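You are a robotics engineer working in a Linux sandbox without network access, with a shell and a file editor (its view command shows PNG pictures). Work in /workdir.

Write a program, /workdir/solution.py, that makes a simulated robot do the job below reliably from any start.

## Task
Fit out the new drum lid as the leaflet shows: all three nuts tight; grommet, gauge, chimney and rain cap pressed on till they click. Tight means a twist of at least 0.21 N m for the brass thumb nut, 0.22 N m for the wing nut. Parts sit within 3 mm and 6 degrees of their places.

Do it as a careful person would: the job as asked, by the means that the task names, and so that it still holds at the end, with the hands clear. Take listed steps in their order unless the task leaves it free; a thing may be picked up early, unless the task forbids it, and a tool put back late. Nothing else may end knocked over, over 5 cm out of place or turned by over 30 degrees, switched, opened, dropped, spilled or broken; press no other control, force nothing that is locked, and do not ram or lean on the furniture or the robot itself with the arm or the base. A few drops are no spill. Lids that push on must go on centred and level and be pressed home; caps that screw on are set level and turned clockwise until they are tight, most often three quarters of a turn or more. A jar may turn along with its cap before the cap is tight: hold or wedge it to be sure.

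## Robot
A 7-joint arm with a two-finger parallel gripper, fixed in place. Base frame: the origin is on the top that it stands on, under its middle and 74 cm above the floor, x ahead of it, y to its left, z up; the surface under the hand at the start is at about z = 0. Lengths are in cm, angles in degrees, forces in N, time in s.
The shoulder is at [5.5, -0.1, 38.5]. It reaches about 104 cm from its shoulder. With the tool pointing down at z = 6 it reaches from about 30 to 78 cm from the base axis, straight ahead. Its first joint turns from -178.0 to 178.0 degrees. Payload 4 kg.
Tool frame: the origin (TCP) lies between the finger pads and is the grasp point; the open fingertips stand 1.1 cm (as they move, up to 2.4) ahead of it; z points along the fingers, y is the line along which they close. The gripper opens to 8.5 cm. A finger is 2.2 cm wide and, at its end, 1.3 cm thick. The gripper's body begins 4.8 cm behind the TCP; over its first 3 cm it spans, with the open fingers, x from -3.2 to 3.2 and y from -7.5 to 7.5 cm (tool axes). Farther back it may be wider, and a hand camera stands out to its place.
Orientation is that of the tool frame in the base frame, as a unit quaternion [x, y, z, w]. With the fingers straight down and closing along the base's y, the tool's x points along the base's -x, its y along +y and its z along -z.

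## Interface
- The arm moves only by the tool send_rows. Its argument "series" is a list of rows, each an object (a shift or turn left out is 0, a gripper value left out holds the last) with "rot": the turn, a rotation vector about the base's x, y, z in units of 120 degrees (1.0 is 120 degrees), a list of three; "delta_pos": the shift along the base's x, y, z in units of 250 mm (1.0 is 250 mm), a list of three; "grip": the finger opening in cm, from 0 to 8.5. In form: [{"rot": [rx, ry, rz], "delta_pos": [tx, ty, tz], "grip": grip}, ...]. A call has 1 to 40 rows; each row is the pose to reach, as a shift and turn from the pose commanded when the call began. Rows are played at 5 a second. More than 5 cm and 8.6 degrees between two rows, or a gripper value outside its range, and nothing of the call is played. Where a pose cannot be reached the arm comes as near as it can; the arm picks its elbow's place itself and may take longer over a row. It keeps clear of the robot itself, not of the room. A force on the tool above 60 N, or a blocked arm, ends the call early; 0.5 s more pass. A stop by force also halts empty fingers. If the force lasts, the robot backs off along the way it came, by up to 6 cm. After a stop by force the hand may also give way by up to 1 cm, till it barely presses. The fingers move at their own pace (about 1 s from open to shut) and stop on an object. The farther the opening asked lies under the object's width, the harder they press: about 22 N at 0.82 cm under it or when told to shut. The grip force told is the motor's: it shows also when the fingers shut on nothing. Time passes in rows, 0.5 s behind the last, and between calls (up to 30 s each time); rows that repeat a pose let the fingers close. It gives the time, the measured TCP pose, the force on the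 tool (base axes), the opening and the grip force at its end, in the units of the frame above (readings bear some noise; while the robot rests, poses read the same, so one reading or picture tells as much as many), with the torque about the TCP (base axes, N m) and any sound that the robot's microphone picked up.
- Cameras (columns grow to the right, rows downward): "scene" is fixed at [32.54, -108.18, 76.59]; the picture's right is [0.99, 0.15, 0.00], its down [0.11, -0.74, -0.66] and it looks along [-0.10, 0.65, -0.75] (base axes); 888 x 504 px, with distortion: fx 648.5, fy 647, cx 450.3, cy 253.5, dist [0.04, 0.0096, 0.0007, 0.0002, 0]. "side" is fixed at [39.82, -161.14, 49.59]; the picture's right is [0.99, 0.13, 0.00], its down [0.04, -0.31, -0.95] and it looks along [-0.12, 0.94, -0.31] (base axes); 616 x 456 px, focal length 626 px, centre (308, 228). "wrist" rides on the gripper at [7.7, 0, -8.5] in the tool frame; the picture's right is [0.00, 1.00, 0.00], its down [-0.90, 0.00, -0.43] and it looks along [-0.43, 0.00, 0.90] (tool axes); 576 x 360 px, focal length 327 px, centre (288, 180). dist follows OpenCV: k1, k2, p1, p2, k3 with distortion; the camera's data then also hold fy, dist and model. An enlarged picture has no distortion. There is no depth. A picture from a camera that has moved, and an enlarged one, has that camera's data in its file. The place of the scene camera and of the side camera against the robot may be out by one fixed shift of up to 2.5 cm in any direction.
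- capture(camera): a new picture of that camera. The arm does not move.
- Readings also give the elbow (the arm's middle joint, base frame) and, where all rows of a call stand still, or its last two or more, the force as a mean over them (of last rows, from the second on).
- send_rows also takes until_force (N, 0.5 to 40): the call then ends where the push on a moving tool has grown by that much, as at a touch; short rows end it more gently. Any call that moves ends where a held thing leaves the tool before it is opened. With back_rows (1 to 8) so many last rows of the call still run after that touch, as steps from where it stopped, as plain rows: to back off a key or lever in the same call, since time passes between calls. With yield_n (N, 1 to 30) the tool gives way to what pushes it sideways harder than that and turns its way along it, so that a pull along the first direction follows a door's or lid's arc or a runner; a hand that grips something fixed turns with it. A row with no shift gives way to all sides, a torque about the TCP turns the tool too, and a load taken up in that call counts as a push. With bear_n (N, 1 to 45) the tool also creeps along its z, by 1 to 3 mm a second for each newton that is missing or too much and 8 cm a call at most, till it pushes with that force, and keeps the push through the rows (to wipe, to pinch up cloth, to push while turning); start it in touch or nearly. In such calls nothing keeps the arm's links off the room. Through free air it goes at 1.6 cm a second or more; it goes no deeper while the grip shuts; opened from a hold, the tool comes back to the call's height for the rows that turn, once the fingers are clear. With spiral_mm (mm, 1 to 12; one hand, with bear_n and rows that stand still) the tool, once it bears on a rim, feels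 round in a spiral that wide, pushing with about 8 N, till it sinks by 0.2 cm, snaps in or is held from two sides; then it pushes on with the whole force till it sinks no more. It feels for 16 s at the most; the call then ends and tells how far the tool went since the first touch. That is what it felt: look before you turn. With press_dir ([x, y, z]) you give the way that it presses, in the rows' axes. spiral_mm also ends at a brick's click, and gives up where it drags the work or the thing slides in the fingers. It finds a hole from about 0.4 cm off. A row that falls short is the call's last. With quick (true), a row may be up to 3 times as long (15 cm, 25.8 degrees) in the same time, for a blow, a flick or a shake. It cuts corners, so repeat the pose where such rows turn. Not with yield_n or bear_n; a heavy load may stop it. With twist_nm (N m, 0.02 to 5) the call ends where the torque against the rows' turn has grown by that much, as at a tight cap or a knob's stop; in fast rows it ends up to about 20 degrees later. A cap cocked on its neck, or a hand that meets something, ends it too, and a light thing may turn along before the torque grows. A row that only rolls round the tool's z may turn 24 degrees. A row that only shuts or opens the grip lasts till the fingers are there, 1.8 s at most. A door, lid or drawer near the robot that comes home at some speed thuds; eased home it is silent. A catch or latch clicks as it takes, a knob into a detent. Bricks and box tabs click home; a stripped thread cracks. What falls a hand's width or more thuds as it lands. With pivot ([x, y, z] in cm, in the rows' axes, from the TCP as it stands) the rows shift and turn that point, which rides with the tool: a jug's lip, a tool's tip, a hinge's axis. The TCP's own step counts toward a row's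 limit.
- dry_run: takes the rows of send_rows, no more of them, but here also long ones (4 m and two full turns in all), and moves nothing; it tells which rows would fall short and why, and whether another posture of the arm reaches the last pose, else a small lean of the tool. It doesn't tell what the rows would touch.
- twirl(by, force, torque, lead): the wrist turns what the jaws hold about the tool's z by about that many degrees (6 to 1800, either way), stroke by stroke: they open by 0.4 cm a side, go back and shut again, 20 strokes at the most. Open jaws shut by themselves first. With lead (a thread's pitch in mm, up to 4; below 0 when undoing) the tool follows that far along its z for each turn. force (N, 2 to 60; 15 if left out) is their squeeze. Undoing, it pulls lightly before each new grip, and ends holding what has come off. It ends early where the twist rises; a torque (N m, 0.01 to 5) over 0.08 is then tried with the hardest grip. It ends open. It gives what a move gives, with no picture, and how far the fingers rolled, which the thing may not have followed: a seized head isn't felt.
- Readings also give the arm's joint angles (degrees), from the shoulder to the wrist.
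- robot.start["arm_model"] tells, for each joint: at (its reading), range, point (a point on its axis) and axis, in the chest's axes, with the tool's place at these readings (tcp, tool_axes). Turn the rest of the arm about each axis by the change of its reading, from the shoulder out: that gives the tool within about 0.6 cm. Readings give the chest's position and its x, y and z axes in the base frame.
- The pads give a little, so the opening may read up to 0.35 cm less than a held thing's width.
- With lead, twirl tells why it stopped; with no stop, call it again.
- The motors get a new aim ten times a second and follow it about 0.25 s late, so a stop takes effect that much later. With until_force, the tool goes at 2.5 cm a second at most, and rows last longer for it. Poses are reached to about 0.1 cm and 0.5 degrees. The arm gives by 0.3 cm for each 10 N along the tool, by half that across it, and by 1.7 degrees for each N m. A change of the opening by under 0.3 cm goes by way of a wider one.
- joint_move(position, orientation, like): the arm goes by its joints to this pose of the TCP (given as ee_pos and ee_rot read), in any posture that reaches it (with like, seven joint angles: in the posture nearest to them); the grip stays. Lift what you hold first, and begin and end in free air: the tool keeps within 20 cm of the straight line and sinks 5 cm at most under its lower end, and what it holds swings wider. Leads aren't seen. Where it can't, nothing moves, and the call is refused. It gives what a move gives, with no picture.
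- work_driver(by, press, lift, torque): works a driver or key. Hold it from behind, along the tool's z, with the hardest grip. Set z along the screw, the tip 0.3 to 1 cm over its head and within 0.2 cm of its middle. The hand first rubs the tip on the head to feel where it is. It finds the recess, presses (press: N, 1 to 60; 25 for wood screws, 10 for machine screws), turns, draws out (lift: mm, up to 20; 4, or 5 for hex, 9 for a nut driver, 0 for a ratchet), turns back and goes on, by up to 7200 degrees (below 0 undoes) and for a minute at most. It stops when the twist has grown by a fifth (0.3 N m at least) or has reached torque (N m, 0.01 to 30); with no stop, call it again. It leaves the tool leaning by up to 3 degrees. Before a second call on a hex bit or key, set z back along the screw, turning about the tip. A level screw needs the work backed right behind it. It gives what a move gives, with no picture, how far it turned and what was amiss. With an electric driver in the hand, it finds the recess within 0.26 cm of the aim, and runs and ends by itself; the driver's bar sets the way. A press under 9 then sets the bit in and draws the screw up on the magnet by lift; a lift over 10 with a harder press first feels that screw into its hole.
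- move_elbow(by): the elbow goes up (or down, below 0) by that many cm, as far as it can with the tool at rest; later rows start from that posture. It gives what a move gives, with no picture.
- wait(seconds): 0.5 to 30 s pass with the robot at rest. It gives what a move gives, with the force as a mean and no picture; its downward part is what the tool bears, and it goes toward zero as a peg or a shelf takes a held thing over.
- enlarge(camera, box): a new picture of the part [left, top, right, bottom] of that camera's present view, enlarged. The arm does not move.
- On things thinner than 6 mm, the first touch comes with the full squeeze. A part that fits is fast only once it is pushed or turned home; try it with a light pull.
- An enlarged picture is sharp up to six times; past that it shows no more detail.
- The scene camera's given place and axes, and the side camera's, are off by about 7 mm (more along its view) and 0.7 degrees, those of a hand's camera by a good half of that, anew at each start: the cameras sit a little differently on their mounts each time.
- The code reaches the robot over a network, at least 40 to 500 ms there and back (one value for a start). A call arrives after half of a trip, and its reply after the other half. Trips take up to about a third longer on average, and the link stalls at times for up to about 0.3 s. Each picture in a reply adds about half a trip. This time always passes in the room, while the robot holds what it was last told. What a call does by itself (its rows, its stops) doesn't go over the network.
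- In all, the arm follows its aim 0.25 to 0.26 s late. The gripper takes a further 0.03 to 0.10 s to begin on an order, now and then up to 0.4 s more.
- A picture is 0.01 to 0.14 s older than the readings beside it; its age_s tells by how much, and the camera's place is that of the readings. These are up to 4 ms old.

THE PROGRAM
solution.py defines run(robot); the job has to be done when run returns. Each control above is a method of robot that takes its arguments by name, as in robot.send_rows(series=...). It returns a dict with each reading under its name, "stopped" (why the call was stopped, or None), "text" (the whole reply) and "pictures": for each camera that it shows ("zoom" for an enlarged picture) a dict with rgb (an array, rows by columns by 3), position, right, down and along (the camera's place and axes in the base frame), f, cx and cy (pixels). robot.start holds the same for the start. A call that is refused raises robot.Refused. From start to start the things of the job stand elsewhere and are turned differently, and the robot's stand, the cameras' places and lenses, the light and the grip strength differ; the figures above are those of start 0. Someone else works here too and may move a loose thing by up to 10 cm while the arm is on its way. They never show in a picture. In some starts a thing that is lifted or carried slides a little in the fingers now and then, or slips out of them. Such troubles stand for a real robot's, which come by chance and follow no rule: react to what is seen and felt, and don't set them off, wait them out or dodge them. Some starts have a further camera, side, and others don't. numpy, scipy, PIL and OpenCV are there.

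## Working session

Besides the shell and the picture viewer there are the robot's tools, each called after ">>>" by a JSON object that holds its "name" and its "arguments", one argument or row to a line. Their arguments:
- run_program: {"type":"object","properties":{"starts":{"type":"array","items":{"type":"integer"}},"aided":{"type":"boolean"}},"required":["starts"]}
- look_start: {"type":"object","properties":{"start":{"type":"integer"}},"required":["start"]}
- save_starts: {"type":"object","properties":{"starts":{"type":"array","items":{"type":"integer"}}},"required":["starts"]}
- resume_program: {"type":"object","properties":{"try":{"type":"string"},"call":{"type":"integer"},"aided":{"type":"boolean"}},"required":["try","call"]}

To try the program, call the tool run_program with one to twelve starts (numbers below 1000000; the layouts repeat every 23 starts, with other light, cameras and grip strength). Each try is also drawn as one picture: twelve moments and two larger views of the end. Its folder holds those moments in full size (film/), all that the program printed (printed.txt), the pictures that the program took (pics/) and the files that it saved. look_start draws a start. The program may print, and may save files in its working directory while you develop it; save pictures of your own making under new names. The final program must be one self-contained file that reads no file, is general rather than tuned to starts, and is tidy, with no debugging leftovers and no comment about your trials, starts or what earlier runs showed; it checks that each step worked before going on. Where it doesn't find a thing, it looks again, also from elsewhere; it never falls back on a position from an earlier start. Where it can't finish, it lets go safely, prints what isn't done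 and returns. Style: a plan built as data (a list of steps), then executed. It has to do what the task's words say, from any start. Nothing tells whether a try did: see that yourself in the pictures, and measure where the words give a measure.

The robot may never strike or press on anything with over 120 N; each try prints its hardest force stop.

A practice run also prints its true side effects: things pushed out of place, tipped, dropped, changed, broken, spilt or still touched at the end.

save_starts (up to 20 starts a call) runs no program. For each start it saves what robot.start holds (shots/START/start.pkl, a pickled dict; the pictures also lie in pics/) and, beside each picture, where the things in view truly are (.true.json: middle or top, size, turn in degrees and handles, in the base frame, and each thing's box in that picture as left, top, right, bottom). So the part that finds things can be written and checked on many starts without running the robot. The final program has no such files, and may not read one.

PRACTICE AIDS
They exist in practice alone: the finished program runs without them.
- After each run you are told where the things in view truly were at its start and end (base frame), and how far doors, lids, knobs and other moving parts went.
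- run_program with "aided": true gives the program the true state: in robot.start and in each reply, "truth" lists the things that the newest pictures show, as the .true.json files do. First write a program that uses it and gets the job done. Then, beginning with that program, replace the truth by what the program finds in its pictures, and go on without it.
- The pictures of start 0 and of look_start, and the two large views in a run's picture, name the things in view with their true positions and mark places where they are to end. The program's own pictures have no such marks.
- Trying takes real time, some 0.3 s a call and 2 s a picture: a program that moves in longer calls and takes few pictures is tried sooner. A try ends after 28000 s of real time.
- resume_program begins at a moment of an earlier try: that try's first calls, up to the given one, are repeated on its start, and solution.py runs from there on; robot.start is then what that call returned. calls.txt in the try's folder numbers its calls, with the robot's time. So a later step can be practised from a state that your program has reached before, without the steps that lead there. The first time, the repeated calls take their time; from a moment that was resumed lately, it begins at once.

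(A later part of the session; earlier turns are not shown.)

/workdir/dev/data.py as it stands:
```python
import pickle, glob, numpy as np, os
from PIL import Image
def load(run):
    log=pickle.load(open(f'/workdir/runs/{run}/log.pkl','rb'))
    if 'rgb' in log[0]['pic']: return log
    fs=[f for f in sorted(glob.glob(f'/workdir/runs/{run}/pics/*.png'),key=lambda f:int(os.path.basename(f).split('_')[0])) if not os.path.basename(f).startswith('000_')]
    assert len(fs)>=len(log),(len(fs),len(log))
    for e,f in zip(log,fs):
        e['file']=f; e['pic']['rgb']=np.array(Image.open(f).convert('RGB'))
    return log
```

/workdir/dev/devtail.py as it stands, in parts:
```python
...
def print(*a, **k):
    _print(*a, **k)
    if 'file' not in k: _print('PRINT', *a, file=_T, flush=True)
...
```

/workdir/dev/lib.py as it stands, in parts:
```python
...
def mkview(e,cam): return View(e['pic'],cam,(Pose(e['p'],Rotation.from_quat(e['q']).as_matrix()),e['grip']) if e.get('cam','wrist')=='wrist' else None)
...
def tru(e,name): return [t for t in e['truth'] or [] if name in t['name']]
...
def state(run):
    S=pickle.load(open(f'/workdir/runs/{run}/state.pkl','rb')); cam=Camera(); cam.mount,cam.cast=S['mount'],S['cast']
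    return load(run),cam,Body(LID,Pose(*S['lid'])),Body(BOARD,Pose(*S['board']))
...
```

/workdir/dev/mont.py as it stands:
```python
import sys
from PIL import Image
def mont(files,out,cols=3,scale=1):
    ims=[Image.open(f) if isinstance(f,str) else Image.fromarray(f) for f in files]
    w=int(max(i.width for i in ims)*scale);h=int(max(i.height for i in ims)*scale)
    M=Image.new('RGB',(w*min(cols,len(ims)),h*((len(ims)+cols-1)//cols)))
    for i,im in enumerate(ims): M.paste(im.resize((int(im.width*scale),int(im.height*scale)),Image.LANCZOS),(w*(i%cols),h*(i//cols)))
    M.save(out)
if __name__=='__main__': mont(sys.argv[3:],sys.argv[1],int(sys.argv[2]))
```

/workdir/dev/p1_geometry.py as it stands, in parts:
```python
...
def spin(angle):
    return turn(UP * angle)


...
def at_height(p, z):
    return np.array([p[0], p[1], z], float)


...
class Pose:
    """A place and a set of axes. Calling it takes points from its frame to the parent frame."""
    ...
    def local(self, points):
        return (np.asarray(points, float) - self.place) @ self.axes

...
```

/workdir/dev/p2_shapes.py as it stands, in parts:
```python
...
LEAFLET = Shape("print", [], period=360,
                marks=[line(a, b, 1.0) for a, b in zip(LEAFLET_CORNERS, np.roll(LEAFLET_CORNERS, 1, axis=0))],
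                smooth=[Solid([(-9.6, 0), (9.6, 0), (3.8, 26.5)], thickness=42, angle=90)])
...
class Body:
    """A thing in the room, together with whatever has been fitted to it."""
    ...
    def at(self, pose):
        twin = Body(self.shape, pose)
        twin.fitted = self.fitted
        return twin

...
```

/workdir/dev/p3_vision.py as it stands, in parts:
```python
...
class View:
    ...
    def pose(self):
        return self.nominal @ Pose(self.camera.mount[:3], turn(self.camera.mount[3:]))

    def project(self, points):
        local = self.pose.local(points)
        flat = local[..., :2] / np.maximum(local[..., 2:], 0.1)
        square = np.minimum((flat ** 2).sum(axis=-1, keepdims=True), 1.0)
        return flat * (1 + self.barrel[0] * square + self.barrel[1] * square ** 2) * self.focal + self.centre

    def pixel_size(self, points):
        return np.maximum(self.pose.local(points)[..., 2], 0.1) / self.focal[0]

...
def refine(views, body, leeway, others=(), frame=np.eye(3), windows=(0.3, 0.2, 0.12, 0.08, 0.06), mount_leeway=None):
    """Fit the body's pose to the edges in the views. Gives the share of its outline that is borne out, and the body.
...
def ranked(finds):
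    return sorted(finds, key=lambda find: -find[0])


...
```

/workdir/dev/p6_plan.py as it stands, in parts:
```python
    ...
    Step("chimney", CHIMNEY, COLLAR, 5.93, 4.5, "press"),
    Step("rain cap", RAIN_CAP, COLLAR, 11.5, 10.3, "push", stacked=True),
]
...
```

View /tmp/a.png

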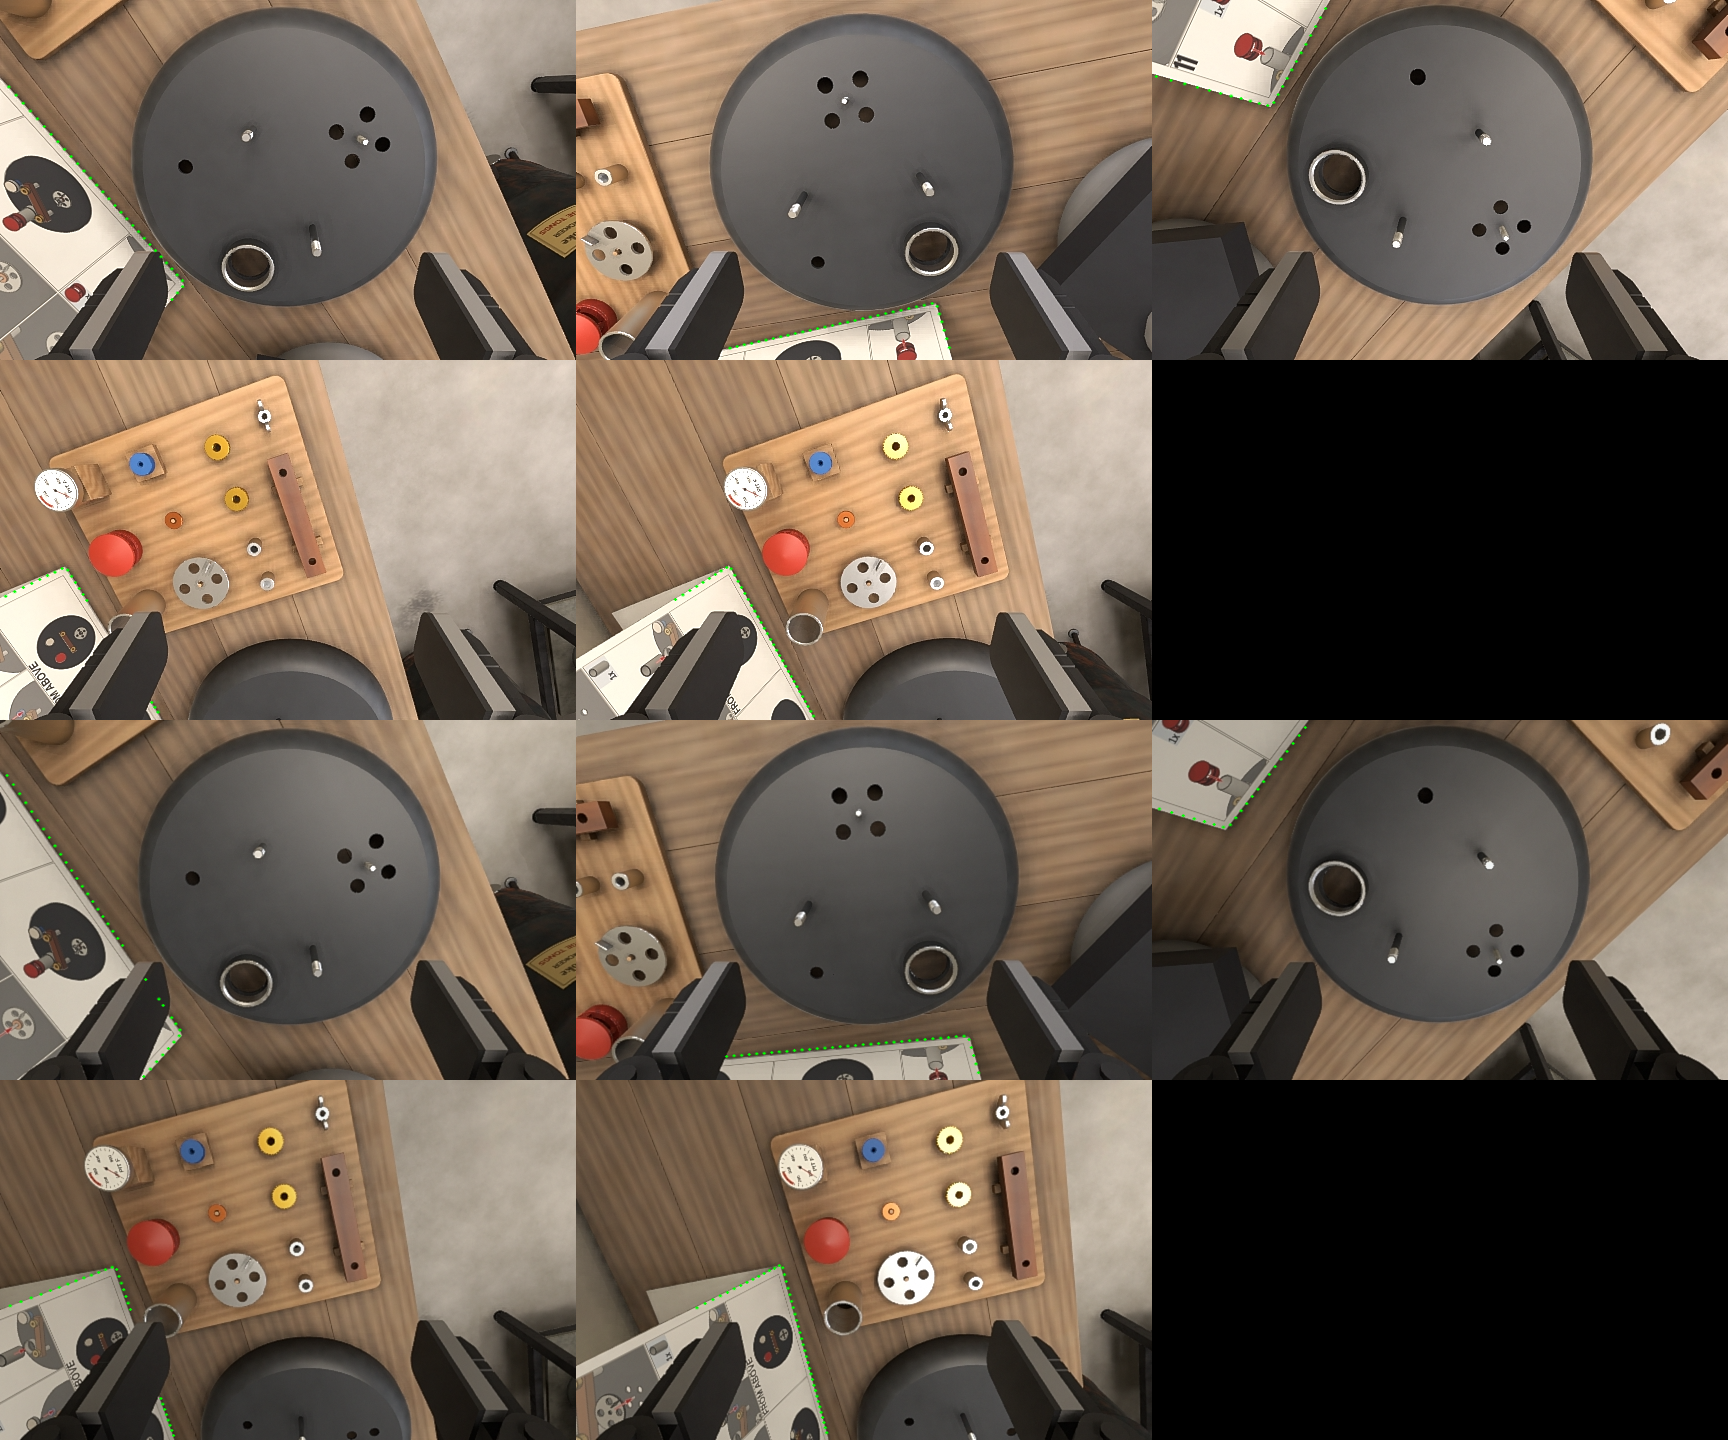

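```bash
cd /workdir/dev; cat > t17.py <<'E'
from lib import *
rng=np.random.default_rng(0)
for s in (0,1,2,3,4,5,6,7,8,9,11,23):
    L,cam,lid,board=state(f'020_start{s}'); t=[t for e in L for t in tru(e,'leaflet')][0]
    P=Pose(at_height(t['centre'],0),spin(t['yaw'])); views=[mkview(L[i],cam) for i in range(1,7)]; out=[]
    t0=time.time()
    for k in range(3):
        lf=Body(LEAFLET,P@Pose([rng.choice([-3,3]),rng.choice([-2,2]),0],spin(rng.choice([-4,4]))))
        q,b=ranked([refine(views,lf.at(lf.pose@Pose([x,y,0])),[2,2,0,0,0,4],windows=(2.0,1.4,1.0,0.6,0.3,0.2)) for x in (-2,2) for y in (-2,0,2)])[0]
        out.append(f'{q:.2f} {P.local(b.pose.place)[:2]} {b.pose.yaw-t["yaw"]:.1f}')
    print(s,*out,round(time.time()-t0),sep=' | ')
E
export OMP_NUM_THREADS=1; python3 t17.py
```

```text
0 | 0.39 [5.72 0.29] 0.1 | 0.65 [-0.05  0.27] -0.1 | 0.65 [-0.05  0.27] -0.1 | 4
1 | 0.36 [5.68 0.24] 0.0 | 0.36 [5.68 0.24] 0.0 | 0.36 [5.68 0.24] 0.0 | 4
2 | 0.57 [-0.16  0.15] 0.5 | 0.57 [-0.16  0.15] 0.5 | 0.57 [-0.17  0.15] 0.5 | 3
3 | 0.56 [-0.11  0.16] 0.1 | 0.56 [-0.1   0.18] 0.0 | 0.21 [ 0.03 -0.17] 4.3 | 3
4 | 0.61 [-0.09  0.24] -0.1 | 0.61 [-0.09  0.24] -0.1 | 0.61 [-0.09  0.24] -0.1 | 3
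5 | 0.35 [0.78 0.28] 0.6 | 0.48 [-0.24  0.28] 0.6 | 0.48 [-0.24  0.28] 0.6 | 3
6 | 0.55 [-0.2   0.22] -0.0 | 0.27 [0.56 1.2 ] 1.5 | 0.27 [0.56 1.2 ] 1.5 | 3
7 | 0.71 [0.   0.21] 0.2 | 0.62 [1.03 0.22] 0.2 | 0.71 [0.   0.21] 0.2 | 3
8 | 0.63 [0.18 0.16] 0.2 | 0.48 [5.95 0.19] 0.2 | 0.48 [5.95 0.19] 0.2 | 3
9 | 0.61 [-0.18  0.35] 0.0 | 0.47 [0.85 0.35] 0.0 | 0.61 [-0.19  0.35] 0.0 | 3
11 | 0.68 [-0.21  0.17] -0.0 | 0.68 [-0.22  0.17] 0.0 | 0.68 [-0.21  0.17] 0.0 | 2
23 | 0.57 [5.94 0.09] -0.3 | 0.75 [0.05 0.09] -0.1 | 0.75 [0.05 0.1 ] -0.1 | 2
```

```bash
cd /workdir/dev; cat > t18.py <<'E'
from lib import *
for s in (0,1,2,3,5,6,8,9,11):
    L=pickle.load(open(f'/workdir/runs/020_start{s}/log.pkl','rb')); 
    c=[t for e in L for t in tru(e,'chimney')][-1]; k=[t for e in L for t in tru(e,'rain cap')][-1]
    tr=open(f'/workdir/runs/020_start{s}/trace.txt').read(); tr=tr[tr.index('===== rain cap'):]
    print(s,c['centre'],c.get('tilt'),k['centre'],k.get('tilt'),tr.count(' snap'),tr.count(' pop'))
print(c)
E
python3 t18.py; awk '/===== rain cap/{f=1} f' ../runs/020_start2/trace.txt | awk '/^check_hold/{g=1} g' | grep -v picture | cut -c1-150 | sed -n 3,26p
```

```text
0 [15.2, -22.3, 8.0] 0 [15.2, -22.3, 12.4] 0 1 0
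1 [15.3, -23.7, 8.0] 0 [15.3, -23.7, 12.4] 0 1 0
2 [15.9, -25.3, 8.0] 180 [15.9, -25.2, 12.3] 0 0 0
3 [15.3, -22.9, 8.0] 0 [15.3, -22.9, 12.4] 0 1 0
5 [16.9, -23.2, 8.0] 180 [41.2, -34.4, 2.0] 176 0 0
6 [15.7, -24.0, 8.0] 0 [15.7, -24.0, 12.4] 0 1 0
8 [16.3, -23.7, 8.0] 0 [16.3, -23.7, 12.4] 0 1 0
9 [15.6, -21.9, 8.0] 0 [40.0, -34.0, 2.0] 158 0 0
11 [16.3, -23.0, 8.0] 0 [16.3, -23.0, 12.4] 0 1 0
{'name': 'chimney pipe', 'centre': [16.3, -23.0, 8.0], 'size': [4.4, 4.4, 7.0], 'yaw': -31.0, 'tilt': 0, 'foot_top_z': [4.5, 11.5]}
    817 send 4 t 1776.9 [16.07, -25.49, 14.59] F [0.0, 0.0, -0.4] [-0.01, 0.01, 0.0] g 5.56 34.6 [-60, 28, 12, 135, -16, 22, 10]  
    818 send 2 t 1777.9 [16.07, -25.5, 14.66] F [-0.3, 0.3, -1.1] [-0.02, 0.0, 0.04] g 5.56 34.3 [-60, 28, 12, 135, -16, 22, 10]  
    819 send 2 t 1778.9 [15.92, -25.41, 14.75] F [0.1, -0.4, 0.0] [-0.03, -0.03, -0.01] g 5.56 34.6 [-60, 28, 12, 135, -16, 22, 10]  
    820 send 7 until=1.2 t 1780.9 [15.82, -25.51, 14.22] F [0.4, -0.1, -0.6] [-0.01, -0.04, 0.01] g 5.56 34.1 [-62, 29, 10, 135, -17, 21, 12]  
    821 send 2 t 1782.1 [15.82, -25.51, 14.22] F [0.23, -0.19, -0.31] [-0.02, 0.02, -0.02] g 7.0 0.1 [-62, 29, 10, 135, -17, 21, 12]  
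    822 send 3 t 1783.3 [15.78, -25.54, 16.23] F [0.8, 0.0, 0.2] [0.01, -0.02, -0.01] g 7.0 0.1 [-60, 26, 13, 134, -15, 25, 10]  
    823 send 8 t 1785.8 [19.42, -22.87, 28.84] F [0.09, -0.14, 0.68] [-0.01, 0.02, 0.01] g 8.51 0.0 [-41, -3, 16, 136, 5, 38, -16]  
    825 send 8 t 1788.2 [10.88, -26.22, 28.95] F [-0.18, 0.13, -0.37] [-0.01, -0.01, 0.0] g 8.51 0.2 [-50, -4, 31, 136, 0, 38, 13]  
scan 103 postures [33.0s]
pin_down cap 0.70 [ 15.8 -25.3  12.3] t0; 0.70 [ 15.8 -25.3  12.3] t0; 0.36 [ 15.8 -25.4   7.6] t175; | true-est [ 0.06  0.1  -0.01] tilt 0 yaw 49.0 [
    827 send 5 t 1819.9 [11.96, -27.81, 24.05] F [0.36, -0.31, -0.49] [-0.03, 0.01, -0.02] g 8.51 0.0 [-52, 10, 32, 134, -12, 33, 26]  
    829 send 7 t 1822.1 [20.07, -24.28, 23.79] F [0.41, 0.22, 0.09] [0.02, -0.01, 0.02] g 8.51 0.1 [-35, 10, 28, 135, -8, 32, 1]  
polish cap q 0.60 [ 15.85 -25.29  10.28] tilt 0.0 yaw -154.8 | true-est [0.05 0.09 0.02] tilt 0 yaw 49.0 [0.4s]
    831 send 16 t 1826.6 [15.8, -25.24, 18.58] F [-0.19, 0.35, 0.05] [0.01, 0.01, -0.02] g 0.0 18.1 [-35, 23, 43, 137, -33, 30, -53]  
    832 send 3 t 1827.8 [15.87, -25.27, 17.2] F [-0.6, 0.1, 0.5] [0.0, -0.01, 0.01] g 0.0 18.6 [-38, 25, 40, 138, -37, 27, -49]  
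    833 send 19 until=1.5 t 1830.2 [15.92, -25.31, 16.71] F [0.9, 0.5, -0.4] [0.02, -0.01, -0.03] g 0.0 18.5 [-40, 26, 38, 138, -38, 26, -48]  row 9: 
    834 send 12 until=1.5 t 1831.2 [15.92, -25.32, 16.71] F [-0.5, -0.7, 0.0] [0.01, 0.02, -0.04] g 0.0 25.2 [-40, 26, 38, 138, -38, 26, -48]  row 2: 
    835 send 12 until=3.0 t 1832.3 [15.92, -25.32, 16.71] F [0.3, -0.8, 0.2] [-0.02, 0.01, -0.05] g 0.0 25.2 [-40, 26, 38, 138, -38, 26, -48]  row 2: 
    836 send 12 until=6.0 t 1833.7 [15.92, -25.35, 16.7] F [-0.3, 0.6, 1.1] [0.0, 0.04, 0.0] g 0.0 25.3 [-40, 26, 38, 138, -38, 26, -48]  row 4: FORCE
    837 send 4 t 1835.1 [15.92, -25.41, 18.7] F [0.6, -1.1, 0.1] [0.0, -0.01, -0.01] g 0.0 17.6 [-35, 23, 44, 137, -32, 30, -53]  
    838 send 17 t 1839.4 [19.93, -22.77, 28.85] F [-0.04, -0.06, 0.32] [0.04, 0.02, 0.02] g 8.52 0.0 [-21, -4, 34, 136, 7, 38, -18]  
    840 send 8 t 1841.8 [10.99, -26.03, 28.79] F [0.09, 0.19, -0.08] [-0.04, -0.02, 0.01] g 8.52 0.1 [-29, -6, 50, 136, 4, 38, 8]  
scan 103 postures [27.7s]
pin_down cap 0.70 [ 15.8 -25.3  12.3] t0; 0.40 [ 15.8 -25.2   7.7] t0; 0.35 [ 15.8 -25.4   8.7] t0; | true-est [0.07 0.07 0.01] tilt 0 yaw 49.0 [6.3s]
```

```bash
cd /workdir/dev; cat > t18.py <<'E'
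from lib import *
ims=[]
for s in (2,4,5,7,3):
    L,cam,lid,board=state(f'020_start{s}'); n=0
    for e in L:
        t=tru(e,'chimney')
        if e['tag']=='chimney' and t and e['pic']['f']>400 and (t[0]['tilt']>40 or s==3) and n<4:
            v=mkview(e,cam); c=np.array(t[0]['centre']); h=int(5/v.pixel_size(c))
            im=cv2.resize(cv2.getRectSubPix(v.image.astype(np.uint8),(2*h,2*h),tuple(map(float,v.project(c)))),(400,400)); cv2.putText(im,f"{s} t{t[0]['tilt']} y{t[0]['yaw']}",(4,16),0,.55,(0,255,0),2); ims.append(im); n+=1
mont(ims[:16],'/tmp/a.png',4,1)
E
python3 t18.py
```

```text
(no output)
```

View /tmp/a.png

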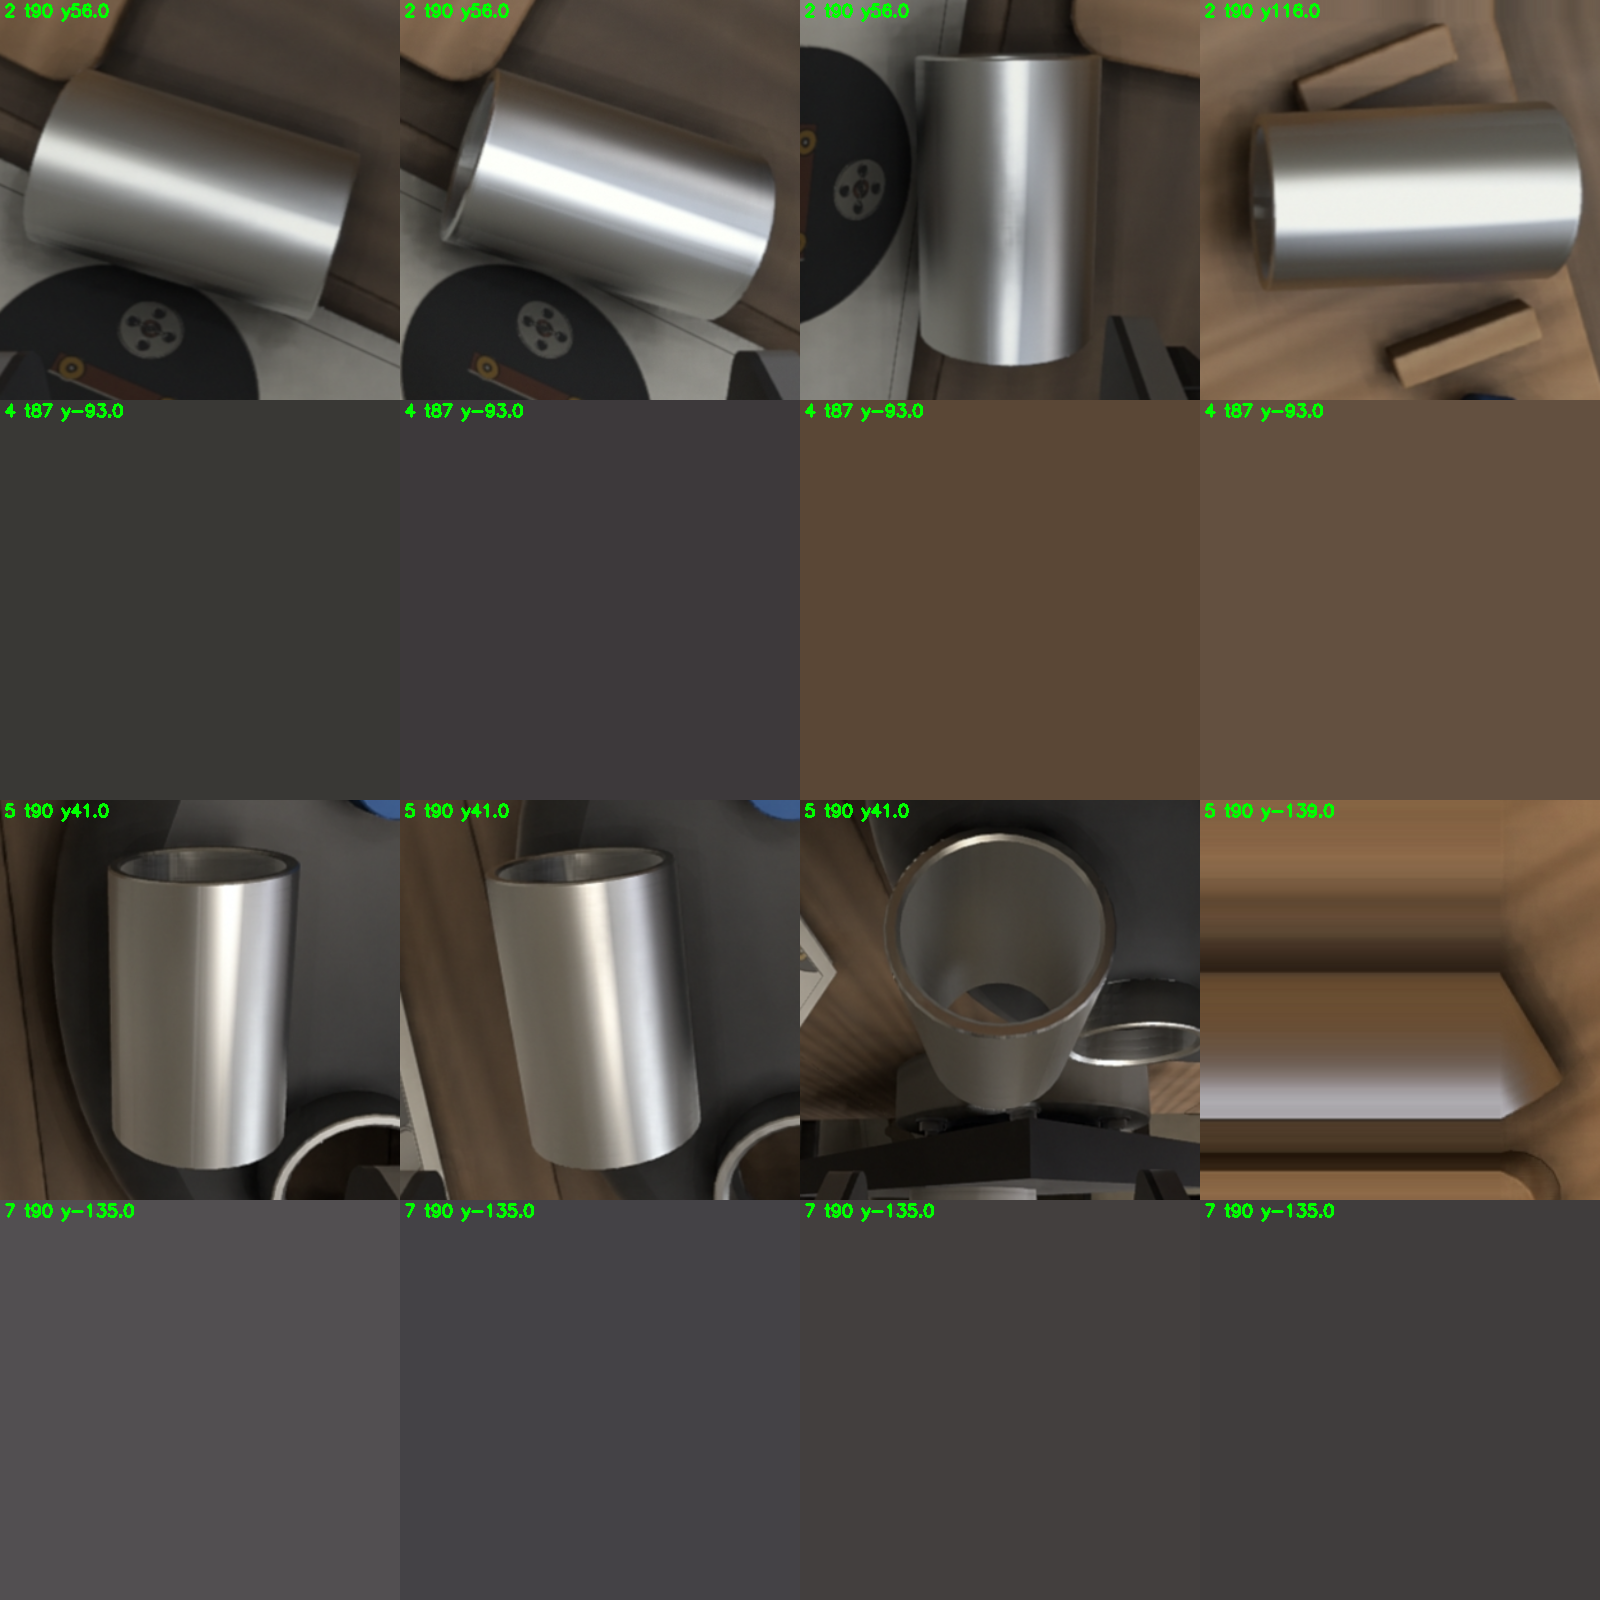

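```bash
cd /workdir/dev; wc -l p*.py devtail.py lib.py mock.py build.sh; cat build.sh; cat p1_geometry.py
```

```text
  137 p1_geometry.py
  201 p2_shapes.py
  327 p3_vision.py
  223 p4_arm.py
  296 p5_job.py
  306 p6_plan.py
  100 devtail.py
   36 lib.py
   29 mock.py
    6 build.sh
 1661 total
#!/bin/bash
# usage: build.sh final | build.sh dev "extra python"
cd /workdir/dev
cat p1_geometry.py p2_shapes.py p3_vision.py p4_arm.py p5_job.py p6_plan.py > ../solution.py
if [ "$1" = dev ]; then cat devtail.py >> ../solution.py; printf '_SKIP = []\n%s\n' "$2" >> ../solution.py; fi
python3 -c "import ast;ast.parse(open('../solution.py').read())"; wc -l ../solution.py
"""Fit out a drum lid: find each part with the hand camera, carry it to its place and fasten it.

Lengths are in cm, angles in degrees, forces in N and torques in N m.
"""
from contextlib import suppress
from dataclasses import dataclass
from functools import lru_cache

import cv2
import numpy as np
from scipy import ndimage
from scipy.spatial.transform import Rotation

UP = np.array([0.0, 0.0, 1.0])


class Trouble(Exception):
    """An attempt did not work out."""


class Impasse(Exception):
    """A step cannot be done."""


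# ------------------------------------------------------------------ geometry

def length(v):
    return np.linalg.norm(v, axis=-1)


def unit(v):
    return v / np.maximum(length(v), 1e-9)[..., None]


def turn(rotvec):
    return Rotation.from_rotvec(rotvec, degrees=True).as_matrix()


def spin(angle):
    return turn(UP * angle)


def pitch(angle):
    return turn([0.0, angle, 0.0])


def rotvec_of(matrix):
    return Rotation.from_matrix(matrix).as_rotvec(degrees=True)


def angle_between(a, b):
    return float(np.degrees(np.arccos(np.clip(unit(a) @ unit(b), -1, 1))))


def swing(a, b):
    """The shortest turn that takes direction a to direction b, as a rotation vector."""
    return unit(np.cross(a, b)) * angle_between(a, b)


def wrap(angle, period=360.0):
    return (angle + period / 2) % period - period / 2


def bearing(v):
    return float(np.degrees(np.arctan2(v[1], v[0])))


def at_height(p, z):
    return np.array([p[0], p[1], z], float)


def tool_axes(yaw, lean=0.0):
    """Fingers down, camera towards yaw; a positive lean swings the fingers towards yaw."""
    return spin(yaw) @ pitch(-lean) @ np.diag([1.0, -1.0, -1.0])


def fingertip(opening):
    """How far the fingertips stand ahead of the TCP at this opening."""
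    return np.sqrt(5.7 ** 2 - (opening / 2 - 0.6) ** 2) - 3.3


class Pose:
    """A place and a set of axes. Calling it takes points from its frame to the parent frame."""

    def __init__(self, place=(0, 0, 0), axes=np.eye(3)):
        self.place, self.axes = np.array(place, float), np.array(axes, float)

    def __call__(self, points):
        return np.asarray(points, float) @ self.axes.T + self.place

    def __matmul__(self, other):
        return Pose(self(other.place), self.axes @ other.axes)

    def local(self, points):
        return (np.asarray(points, float) - self.place) @ self.axes

    def inverse(self):
        return Pose(-self.place @ self.axes, self.axes.T)

    def shifted(self, by):
        return Pose(self.place + by, self.axes)

    def raised(self, by):
        return self.shifted(UP * by)

    def turned(self, rotvec, pivot):
        rotation = turn(rotvec)
        return Pose(pivot + rotation @ (self.place - pivot), rotation @ self.axes)

    def spun(self, angle):
        return self @ Pose(axes=spin(angle))

    def flipped(self, thickness):
        """Upside down, for a thing that reaches from z = 0 to this thickness."""
        return self @ Pose(UP * thickness, turn([180, 0, 0]))

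    def levelled(self, pivot):
        return self.turned(swing(self.axes[:, 2], UP), pivot)

    def blended(self, other, share):
        return Pose(self.place + share * (other.place - self.place),
                    turn(share * rotvec_of(other.axes @ self.axes.T)) @ self.axes)

    def towards(self, goal, step):
        """Poses on the straight way to the goal, no more than step cm and 8 degrees apart."""
        count = int(max(length(goal.place - self.place) / step, length(rotvec_of(goal.axes @ self.axes.T)) / 8)) + 1
        return [self.blended(goal, k / count) for k in range(1, count + 1)]

    @property
    def tilt(self):
        return angle_between(self.axes[:, 2], UP)

    @property
    def yaw(self):
        return bearing(self.levelled(self.place).axes[:, 0])
```

```bash
cd /workdir/dev; cat p2_shapes.py
```

```text
# ------------------------------------------------------------------ shapes

def line(a, b, step):
    """Points along a straight edge, each followed by the edge's direction."""
    a, b = np.array(a, float), np.array(b, float)
    count = max(1, int(round(length(b - a) / step)))
    points = a + (b - a) * ((np.arange(count) + 0.5) / count)[:, None]
    return np.hstack([points, np.tile(unit(b - a), (count, 1))])


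def ring(radius, z, at=(0, 0), step=0.15, arc=(0, 360)):
    """Points along a level circle, each followed by the circle's direction."""
    first, last = np.radians(arc)
    count = max(6, int((last - first) * radius / step))
    angle = first + (last - first) * (np.arange(count) + 0.5) / count
    c, s, zero = np.cos(angle), np.sin(angle), np.zeros(count)
    return np.stack([at[0] + radius * c, at[1] + radius * s, zero + z, -s, c, zero], axis=1)


class Solid:
    """A section (u, z), either turned about an upright axis or drawn out to a thickness."""
    CELL = 0.025

    def __init__(self, section, at=(0, 0), thickness=None, angle=0.0):
        self.section, self.thickness = np.array(section, float), thickness
        self.frame = Pose([*at, 0], spin(angle))
        self.sides = list(zip(self.section, np.roll(self.section, -1, axis=0)))
        self.corner = self.section.min(axis=0) - 4 * self.CELL
        cells = np.round((self.section - self.corner) / self.CELL).astype(np.int32)
        filled = cv2.fillPoly(np.zeros(cells.max(axis=0)[::-1] + 5, np.uint8), [cells], 1)
        self.core = cv2.erode(filled, np.ones((5, 5), np.uint8)) > 0

    def contains(self, points):
        x, y, z = np.moveaxis(self.frame.local(points), -1, 0)
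        u = np.hypot(x, y) if self.thickness is None else x
        row, column = (np.clip((v - low) / self.CELL + 0.5, 0, size - 1).astype(int)
                       for v, low, size in zip((z, u), self.corner[::-1], self.core.shape))
        inside = self.core[row, column]
        return inside if self.thickness is None else inside & (abs(y) < self.thickness / 2 - 0.04)

    def skin(self, step):
        """Points all over the surface."""
        outline = np.vstack([line([a[0], 0, a[1]], [b[0], 0, b[1]], step)[:, :3] for a, b in self.sides])
        outline = np.vstack([outline, np.insert(self.section, 1, 0, axis=1)])
        if self.thickness is None:
            return self.frame(np.vstack([ring(u, z, step=step)[:, :3] for u, _, z in outline]))
        across = np.linspace(-0.5, 0.5, int(self.thickness / step) + 2) * self.thickness
        return self.frame(np.vstack([outline + [0, y, 0] for y in across]))

    def creases(self, step):
        """The sharp edges."""
        if self.thickness is None:
            return [ring(u, z, self.frame.place, step) for u, z in self.section if u > 0]
        half = self.thickness / 2
        ends = [([a[0], y, a[1]], [b[0], y, b[1]]) for a, b in self.sides for y in (-half, half)]
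        ends += [([u, -half, z], [u, half, z]) for u, z in self.section]
        return [line(*self.frame(pair), step) for pair in ends]

    def limbs(self, eye, step):
        """The lines along which a turned wall curves out of sight."""
        if self.thickness is not None:
            return []
        eye, found = self.frame.local(eye), []
        for (r0, z0), (r1, z1) in self.sides:
            if z1 - z0 > 0.25:
                cosine = (r0 + (r1 - r0) / (z1 - z0) * (eye[2] - z0)) / (length(eye[:2]) + 1e-9)
                for sign in (-1, 1) if abs(cosine) < 0.95 else ():
                    angle = np.arctan2(eye[1], eye[0]) + sign * np.arccos(cosine)
                    c, s = np.cos(angle), np.sin(angle)
                    found.append(line(*self.frame([[r0 * c, r0 * s, z0], [r1 * c, r1 * s, z1]]), step))
        return found


class Shape:
    """What a thing looks like: solids, further marks on them, a colour and its symmetry."""

    def __init__(self, colour, solids, marks=(), smooth=(), step=0.15, period=0, reversible=False):
        self.colour, self.step, self.period, self.reversible = colour, step, period, reversible
        self.sharp, self.solids = list(solids), [*solids, *smooth]
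        self.edges = np.vstack([*marks, *(edge for solid in solids for edge in solid.creases(step))])
        self.skin = np.vstack([solid.skin(0.2) for solid in self.solids])
        self.low, self.high = self.skin.min(axis=0), self.skin.max(axis=0)
        self.middle, self.size = (self.low + self.high) / 2, float(max(self.high - self.low))
        self.specks = self.skin[np.random.default_rng(0).integers(len(self.skin), size=200)]

    def hides(self, points, eye):
        """Which of the points lie behind this shape as seen from the eye."""
        towards = unit(eye - points) + 1e-9
        crossings = np.stack([(self.low - points) / towards, (self.high - points) / towards])
        enter = np.maximum(crossings.min(axis=0).max(axis=1), 0.0)
        leave = crossings.max(axis=0).min(axis=1)
        hidden, near = np.zeros(len(points), bool), leave > enter + 0.05
        steps = enter[near, None] + (leave - enter)[near, None] * np.linspace(0, 1, 40)
        trail = points[near, None] + steps[..., None] * towards[near, None]
        for solid in self.solids if near.any() else ():
            hidden[near] |= solid.contains(trail).any(axis=1)
        return hidden

    def outline(self, eye):
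        return np.vstack([self.edges, *(limb for solid in self.sharp for limb in solid.limbs(eye, self.step))])


def tube(inner, outer, low, high, at=(0, 0)):
    return Solid([(inner, low), (outer, low), (outer, high), (inner, high)], at)


def bush(bore, radius, height, lead_in, bevel):
    """A ring standing on z = 0, with its bore's and its outer edges broken."""
    return Solid([(bore, lead_in), (bore + lead_in, 0), (radius - bevel, 0), (radius, bevel), (radius, height - bevel),
                  (radius - bevel, height), (bore + lead_in, height), (bore, height - lead_in)])


def block(width, depth, height):
    return Solid([(-width / 2, 0), (width / 2, 0), (width / 2, height), (-width / 2, height)], thickness=depth)


def around(radius, angles, at=(0, 0)):
    return [(at[0] + radius * np.cos(a), at[1] + radius * np.sin(a)) for a in np.radians(angles)]


LID_TOP = 4.5
LONG_STUDS, SHORT_STUD = [(-5.8, 0.0), (5.8, 0.0)], (0.0, -8.3)
GAUGE_HOLE, COLLAR = (6.0, 7.6), (-5.8, 7.6)
DRUM_HEAD = Solid([(0, 0), (16, 0), (15.64, 2.68), (14.3, LID_TOP), (0, LID_TOP)])
LEAFLET_CORNERS = [(-21, -9.6, 0), (21, -9.6, 0), (21, 3.8, 26.5), (-21, 3.8, 26.5)]
WING = [(0.6, 0.3), (1.1, 0.45), (1.9, 1.55), (1.68, 2.2), (1.1, 2.2), (0.6, 1.2)]

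LID = Shape("black", [], period=360,
            marks=[ring(15.64, 2.68, step=1.0),
                   *(ring(radius, 5.93, COLLAR, step=0.3) for radius in (2.25, 2.65)),
                   *(ring(0.7, LID_TOP, at) for at in [GAUGE_HOLE, *around(2.3, [45, 135, 225, 315], SHORT_STUD)]),
                   *(ring(0.3, 9.9, at, step=0.1) for at in LONG_STUDS), ring(0.22, 6.9, SHORT_STUD, step=0.1)],
            smooth=[DRUM_HEAD, tube(2.25, 2.65, LID_TOP, 5.93, COLLAR), tube(0, 0.3, LID_TOP, 6.9, SHORT_STUD),
                    *(tube(0, 0.4, LID_TOP, 9.9, at) for at in LONG_STUDS)])
LID_BLANK = Shape("black", [DRUM_HEAD], step=1.0)
LEAFLET = Shape("print", [], period=360,
                marks=[line(a, b, 1.0) for a, b in zip(LEAFLET_CORNERS, np.roll(LEAFLET_CORNERS, 1, axis=0))],
                smooth=[Solid([(-9.6, 0), (9.6, 0), (3.8, 26.5)], thickness=42, angle=90)])
BOARD = Shape("wood", [block(27, 31, 1.0)], step=0.6, period=180)
SPACER = Shape("steel", [bush(0.45, 0.9, 2.4, 0.1, 0.06)], reversible=True)
BAR = Shape("brown", [block(15.6, 2.6, 1.6)], [ring(0.52, z, at) for at in LONG_STUDS for z in (0, 1.6)],
            step=0.3, period=180, reversible=True)
THUMB_NUT = Shape("brass", [Solid([(0.41, 0.09), (0.5, 0), (0.9, 0), (0.9, 0.5), (1.42, 0.5), (1.42, 1.42),
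                                   (1.34, 1.5), (0.5, 1.5), (0.41, 1.41)])])
TAB = Shape("steel", [Solid([(2.2, 0.3), (3.5, 0.3), (3.5, 1.3), (2.2, 1.3)], thickness=0.3, angle=-45)], step=0.1)
DISC = Shape("steel", [tube(0.36, 3.7, 0, 0.3), *TAB.solids],
             [ring(0.75, z, at) for at in around(2.3, [0, 90, 180, 270]) for z in (0, 0.3)], step=0.2, period=360)
WASHER = Shape("copper", [bush(0.35, 1.1, 0.4, 0.06, 0.05)], reversible=True)
WING_NUT = Shape("steel", [bush(0.31, 0.73, 1.2, 0.06, 0.04),
                           *(Solid(WING, thickness=0.37, angle=angle) for angle in (0, 180))], period=180)
GROMMET = Shape("blue", [Solid([(0.22, 0), (0.5, 0), (0.67, 0.35), (0.67, 0.8), (1.3, 0.8), (1.3, 1.96), (1.26, 2.0),
                                (0.37, 2.0), (0.22, 1.85)])])
GAUGE = Shape("steel", [Solid([(0, 0), (0.18, 0.5), (0.18, 4.2), (0.45, 4.2), (0.45, 4.9), (2.3, 4.9), (2.3, 6.02),
                               (2.15, 6.1), (0, 6.1)])],
              [*(ring(radius, 6.1, step=0.1, arc=(90, 140)) for radius in (1.72, 1.98)),
               *(line((-0.15 + side, -0.15 - side, 6.1), (-1.05 + side, -1.05 - side, 6.1), 0.1) for side in (-0.03, 0.03))],
              step=0.2, period=360)
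CHIMNEY = Shape("steel", [bush(1.9, 2.2, 7.0, 0.05, 0.07)], step=0.3, reversible=True)
RAIN_CAP = Shape("red", [tube(2.25, 2.65, 0, 1.6), Solid([(0, 2.8), (2.8, 2.8), (2.8, 3.0), (0, 4.0)])], step=0.2)


class Body:
    """A thing in the room, together with whatever has been fitted to it."""

    def __init__(self, shape, pose=None):
        self.shape, self.pose, self.fitted = shape, pose, []

    def at(self, pose):
        twin = Body(self.shape, pose)
        twin.fitted = self.fitted
        return twin

    def pieces(self):
        return [(self.shape, self.pose), *((part.shape, self.pose @ part.pose) for part in self.fitted)]

    @property
    def middle(self):
        return self.pose(self.shape.middle)

    @property
    def lowest(self):
        skin = self.skin()
        return skin[skin[:, 2].argmin()]

    def skin(self):
        return np.vstack([pose(shape.skin) for shape, pose in self.pieces()])

    def outline(self, eye, others=()):
        """The edge points that can be seen from the eye, and the edges' directions there."""
        edges = [(shape.outline(pose.local(eye)), pose) for shape, pose in self.pieces()]
        points = np.vstack([pose(edge[:, :3]) for edge, pose in edges])
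        directions = np.vstack([edge[:, 3:] @ pose.axes.T for edge, pose in edges])
        sight = unit(self.middle - eye)
        for body in (self, *others):
            for shape, pose in body.pieces():
                if length(np.cross(pose(shape.middle) - eye, sight)) < 0.8 * (shape.size + self.shape.size):
                    seen = ~shape.hides(pose.local(points), pose.local(eye))
                    points, directions = points[seen], directions[seen]
        return points, directions
```

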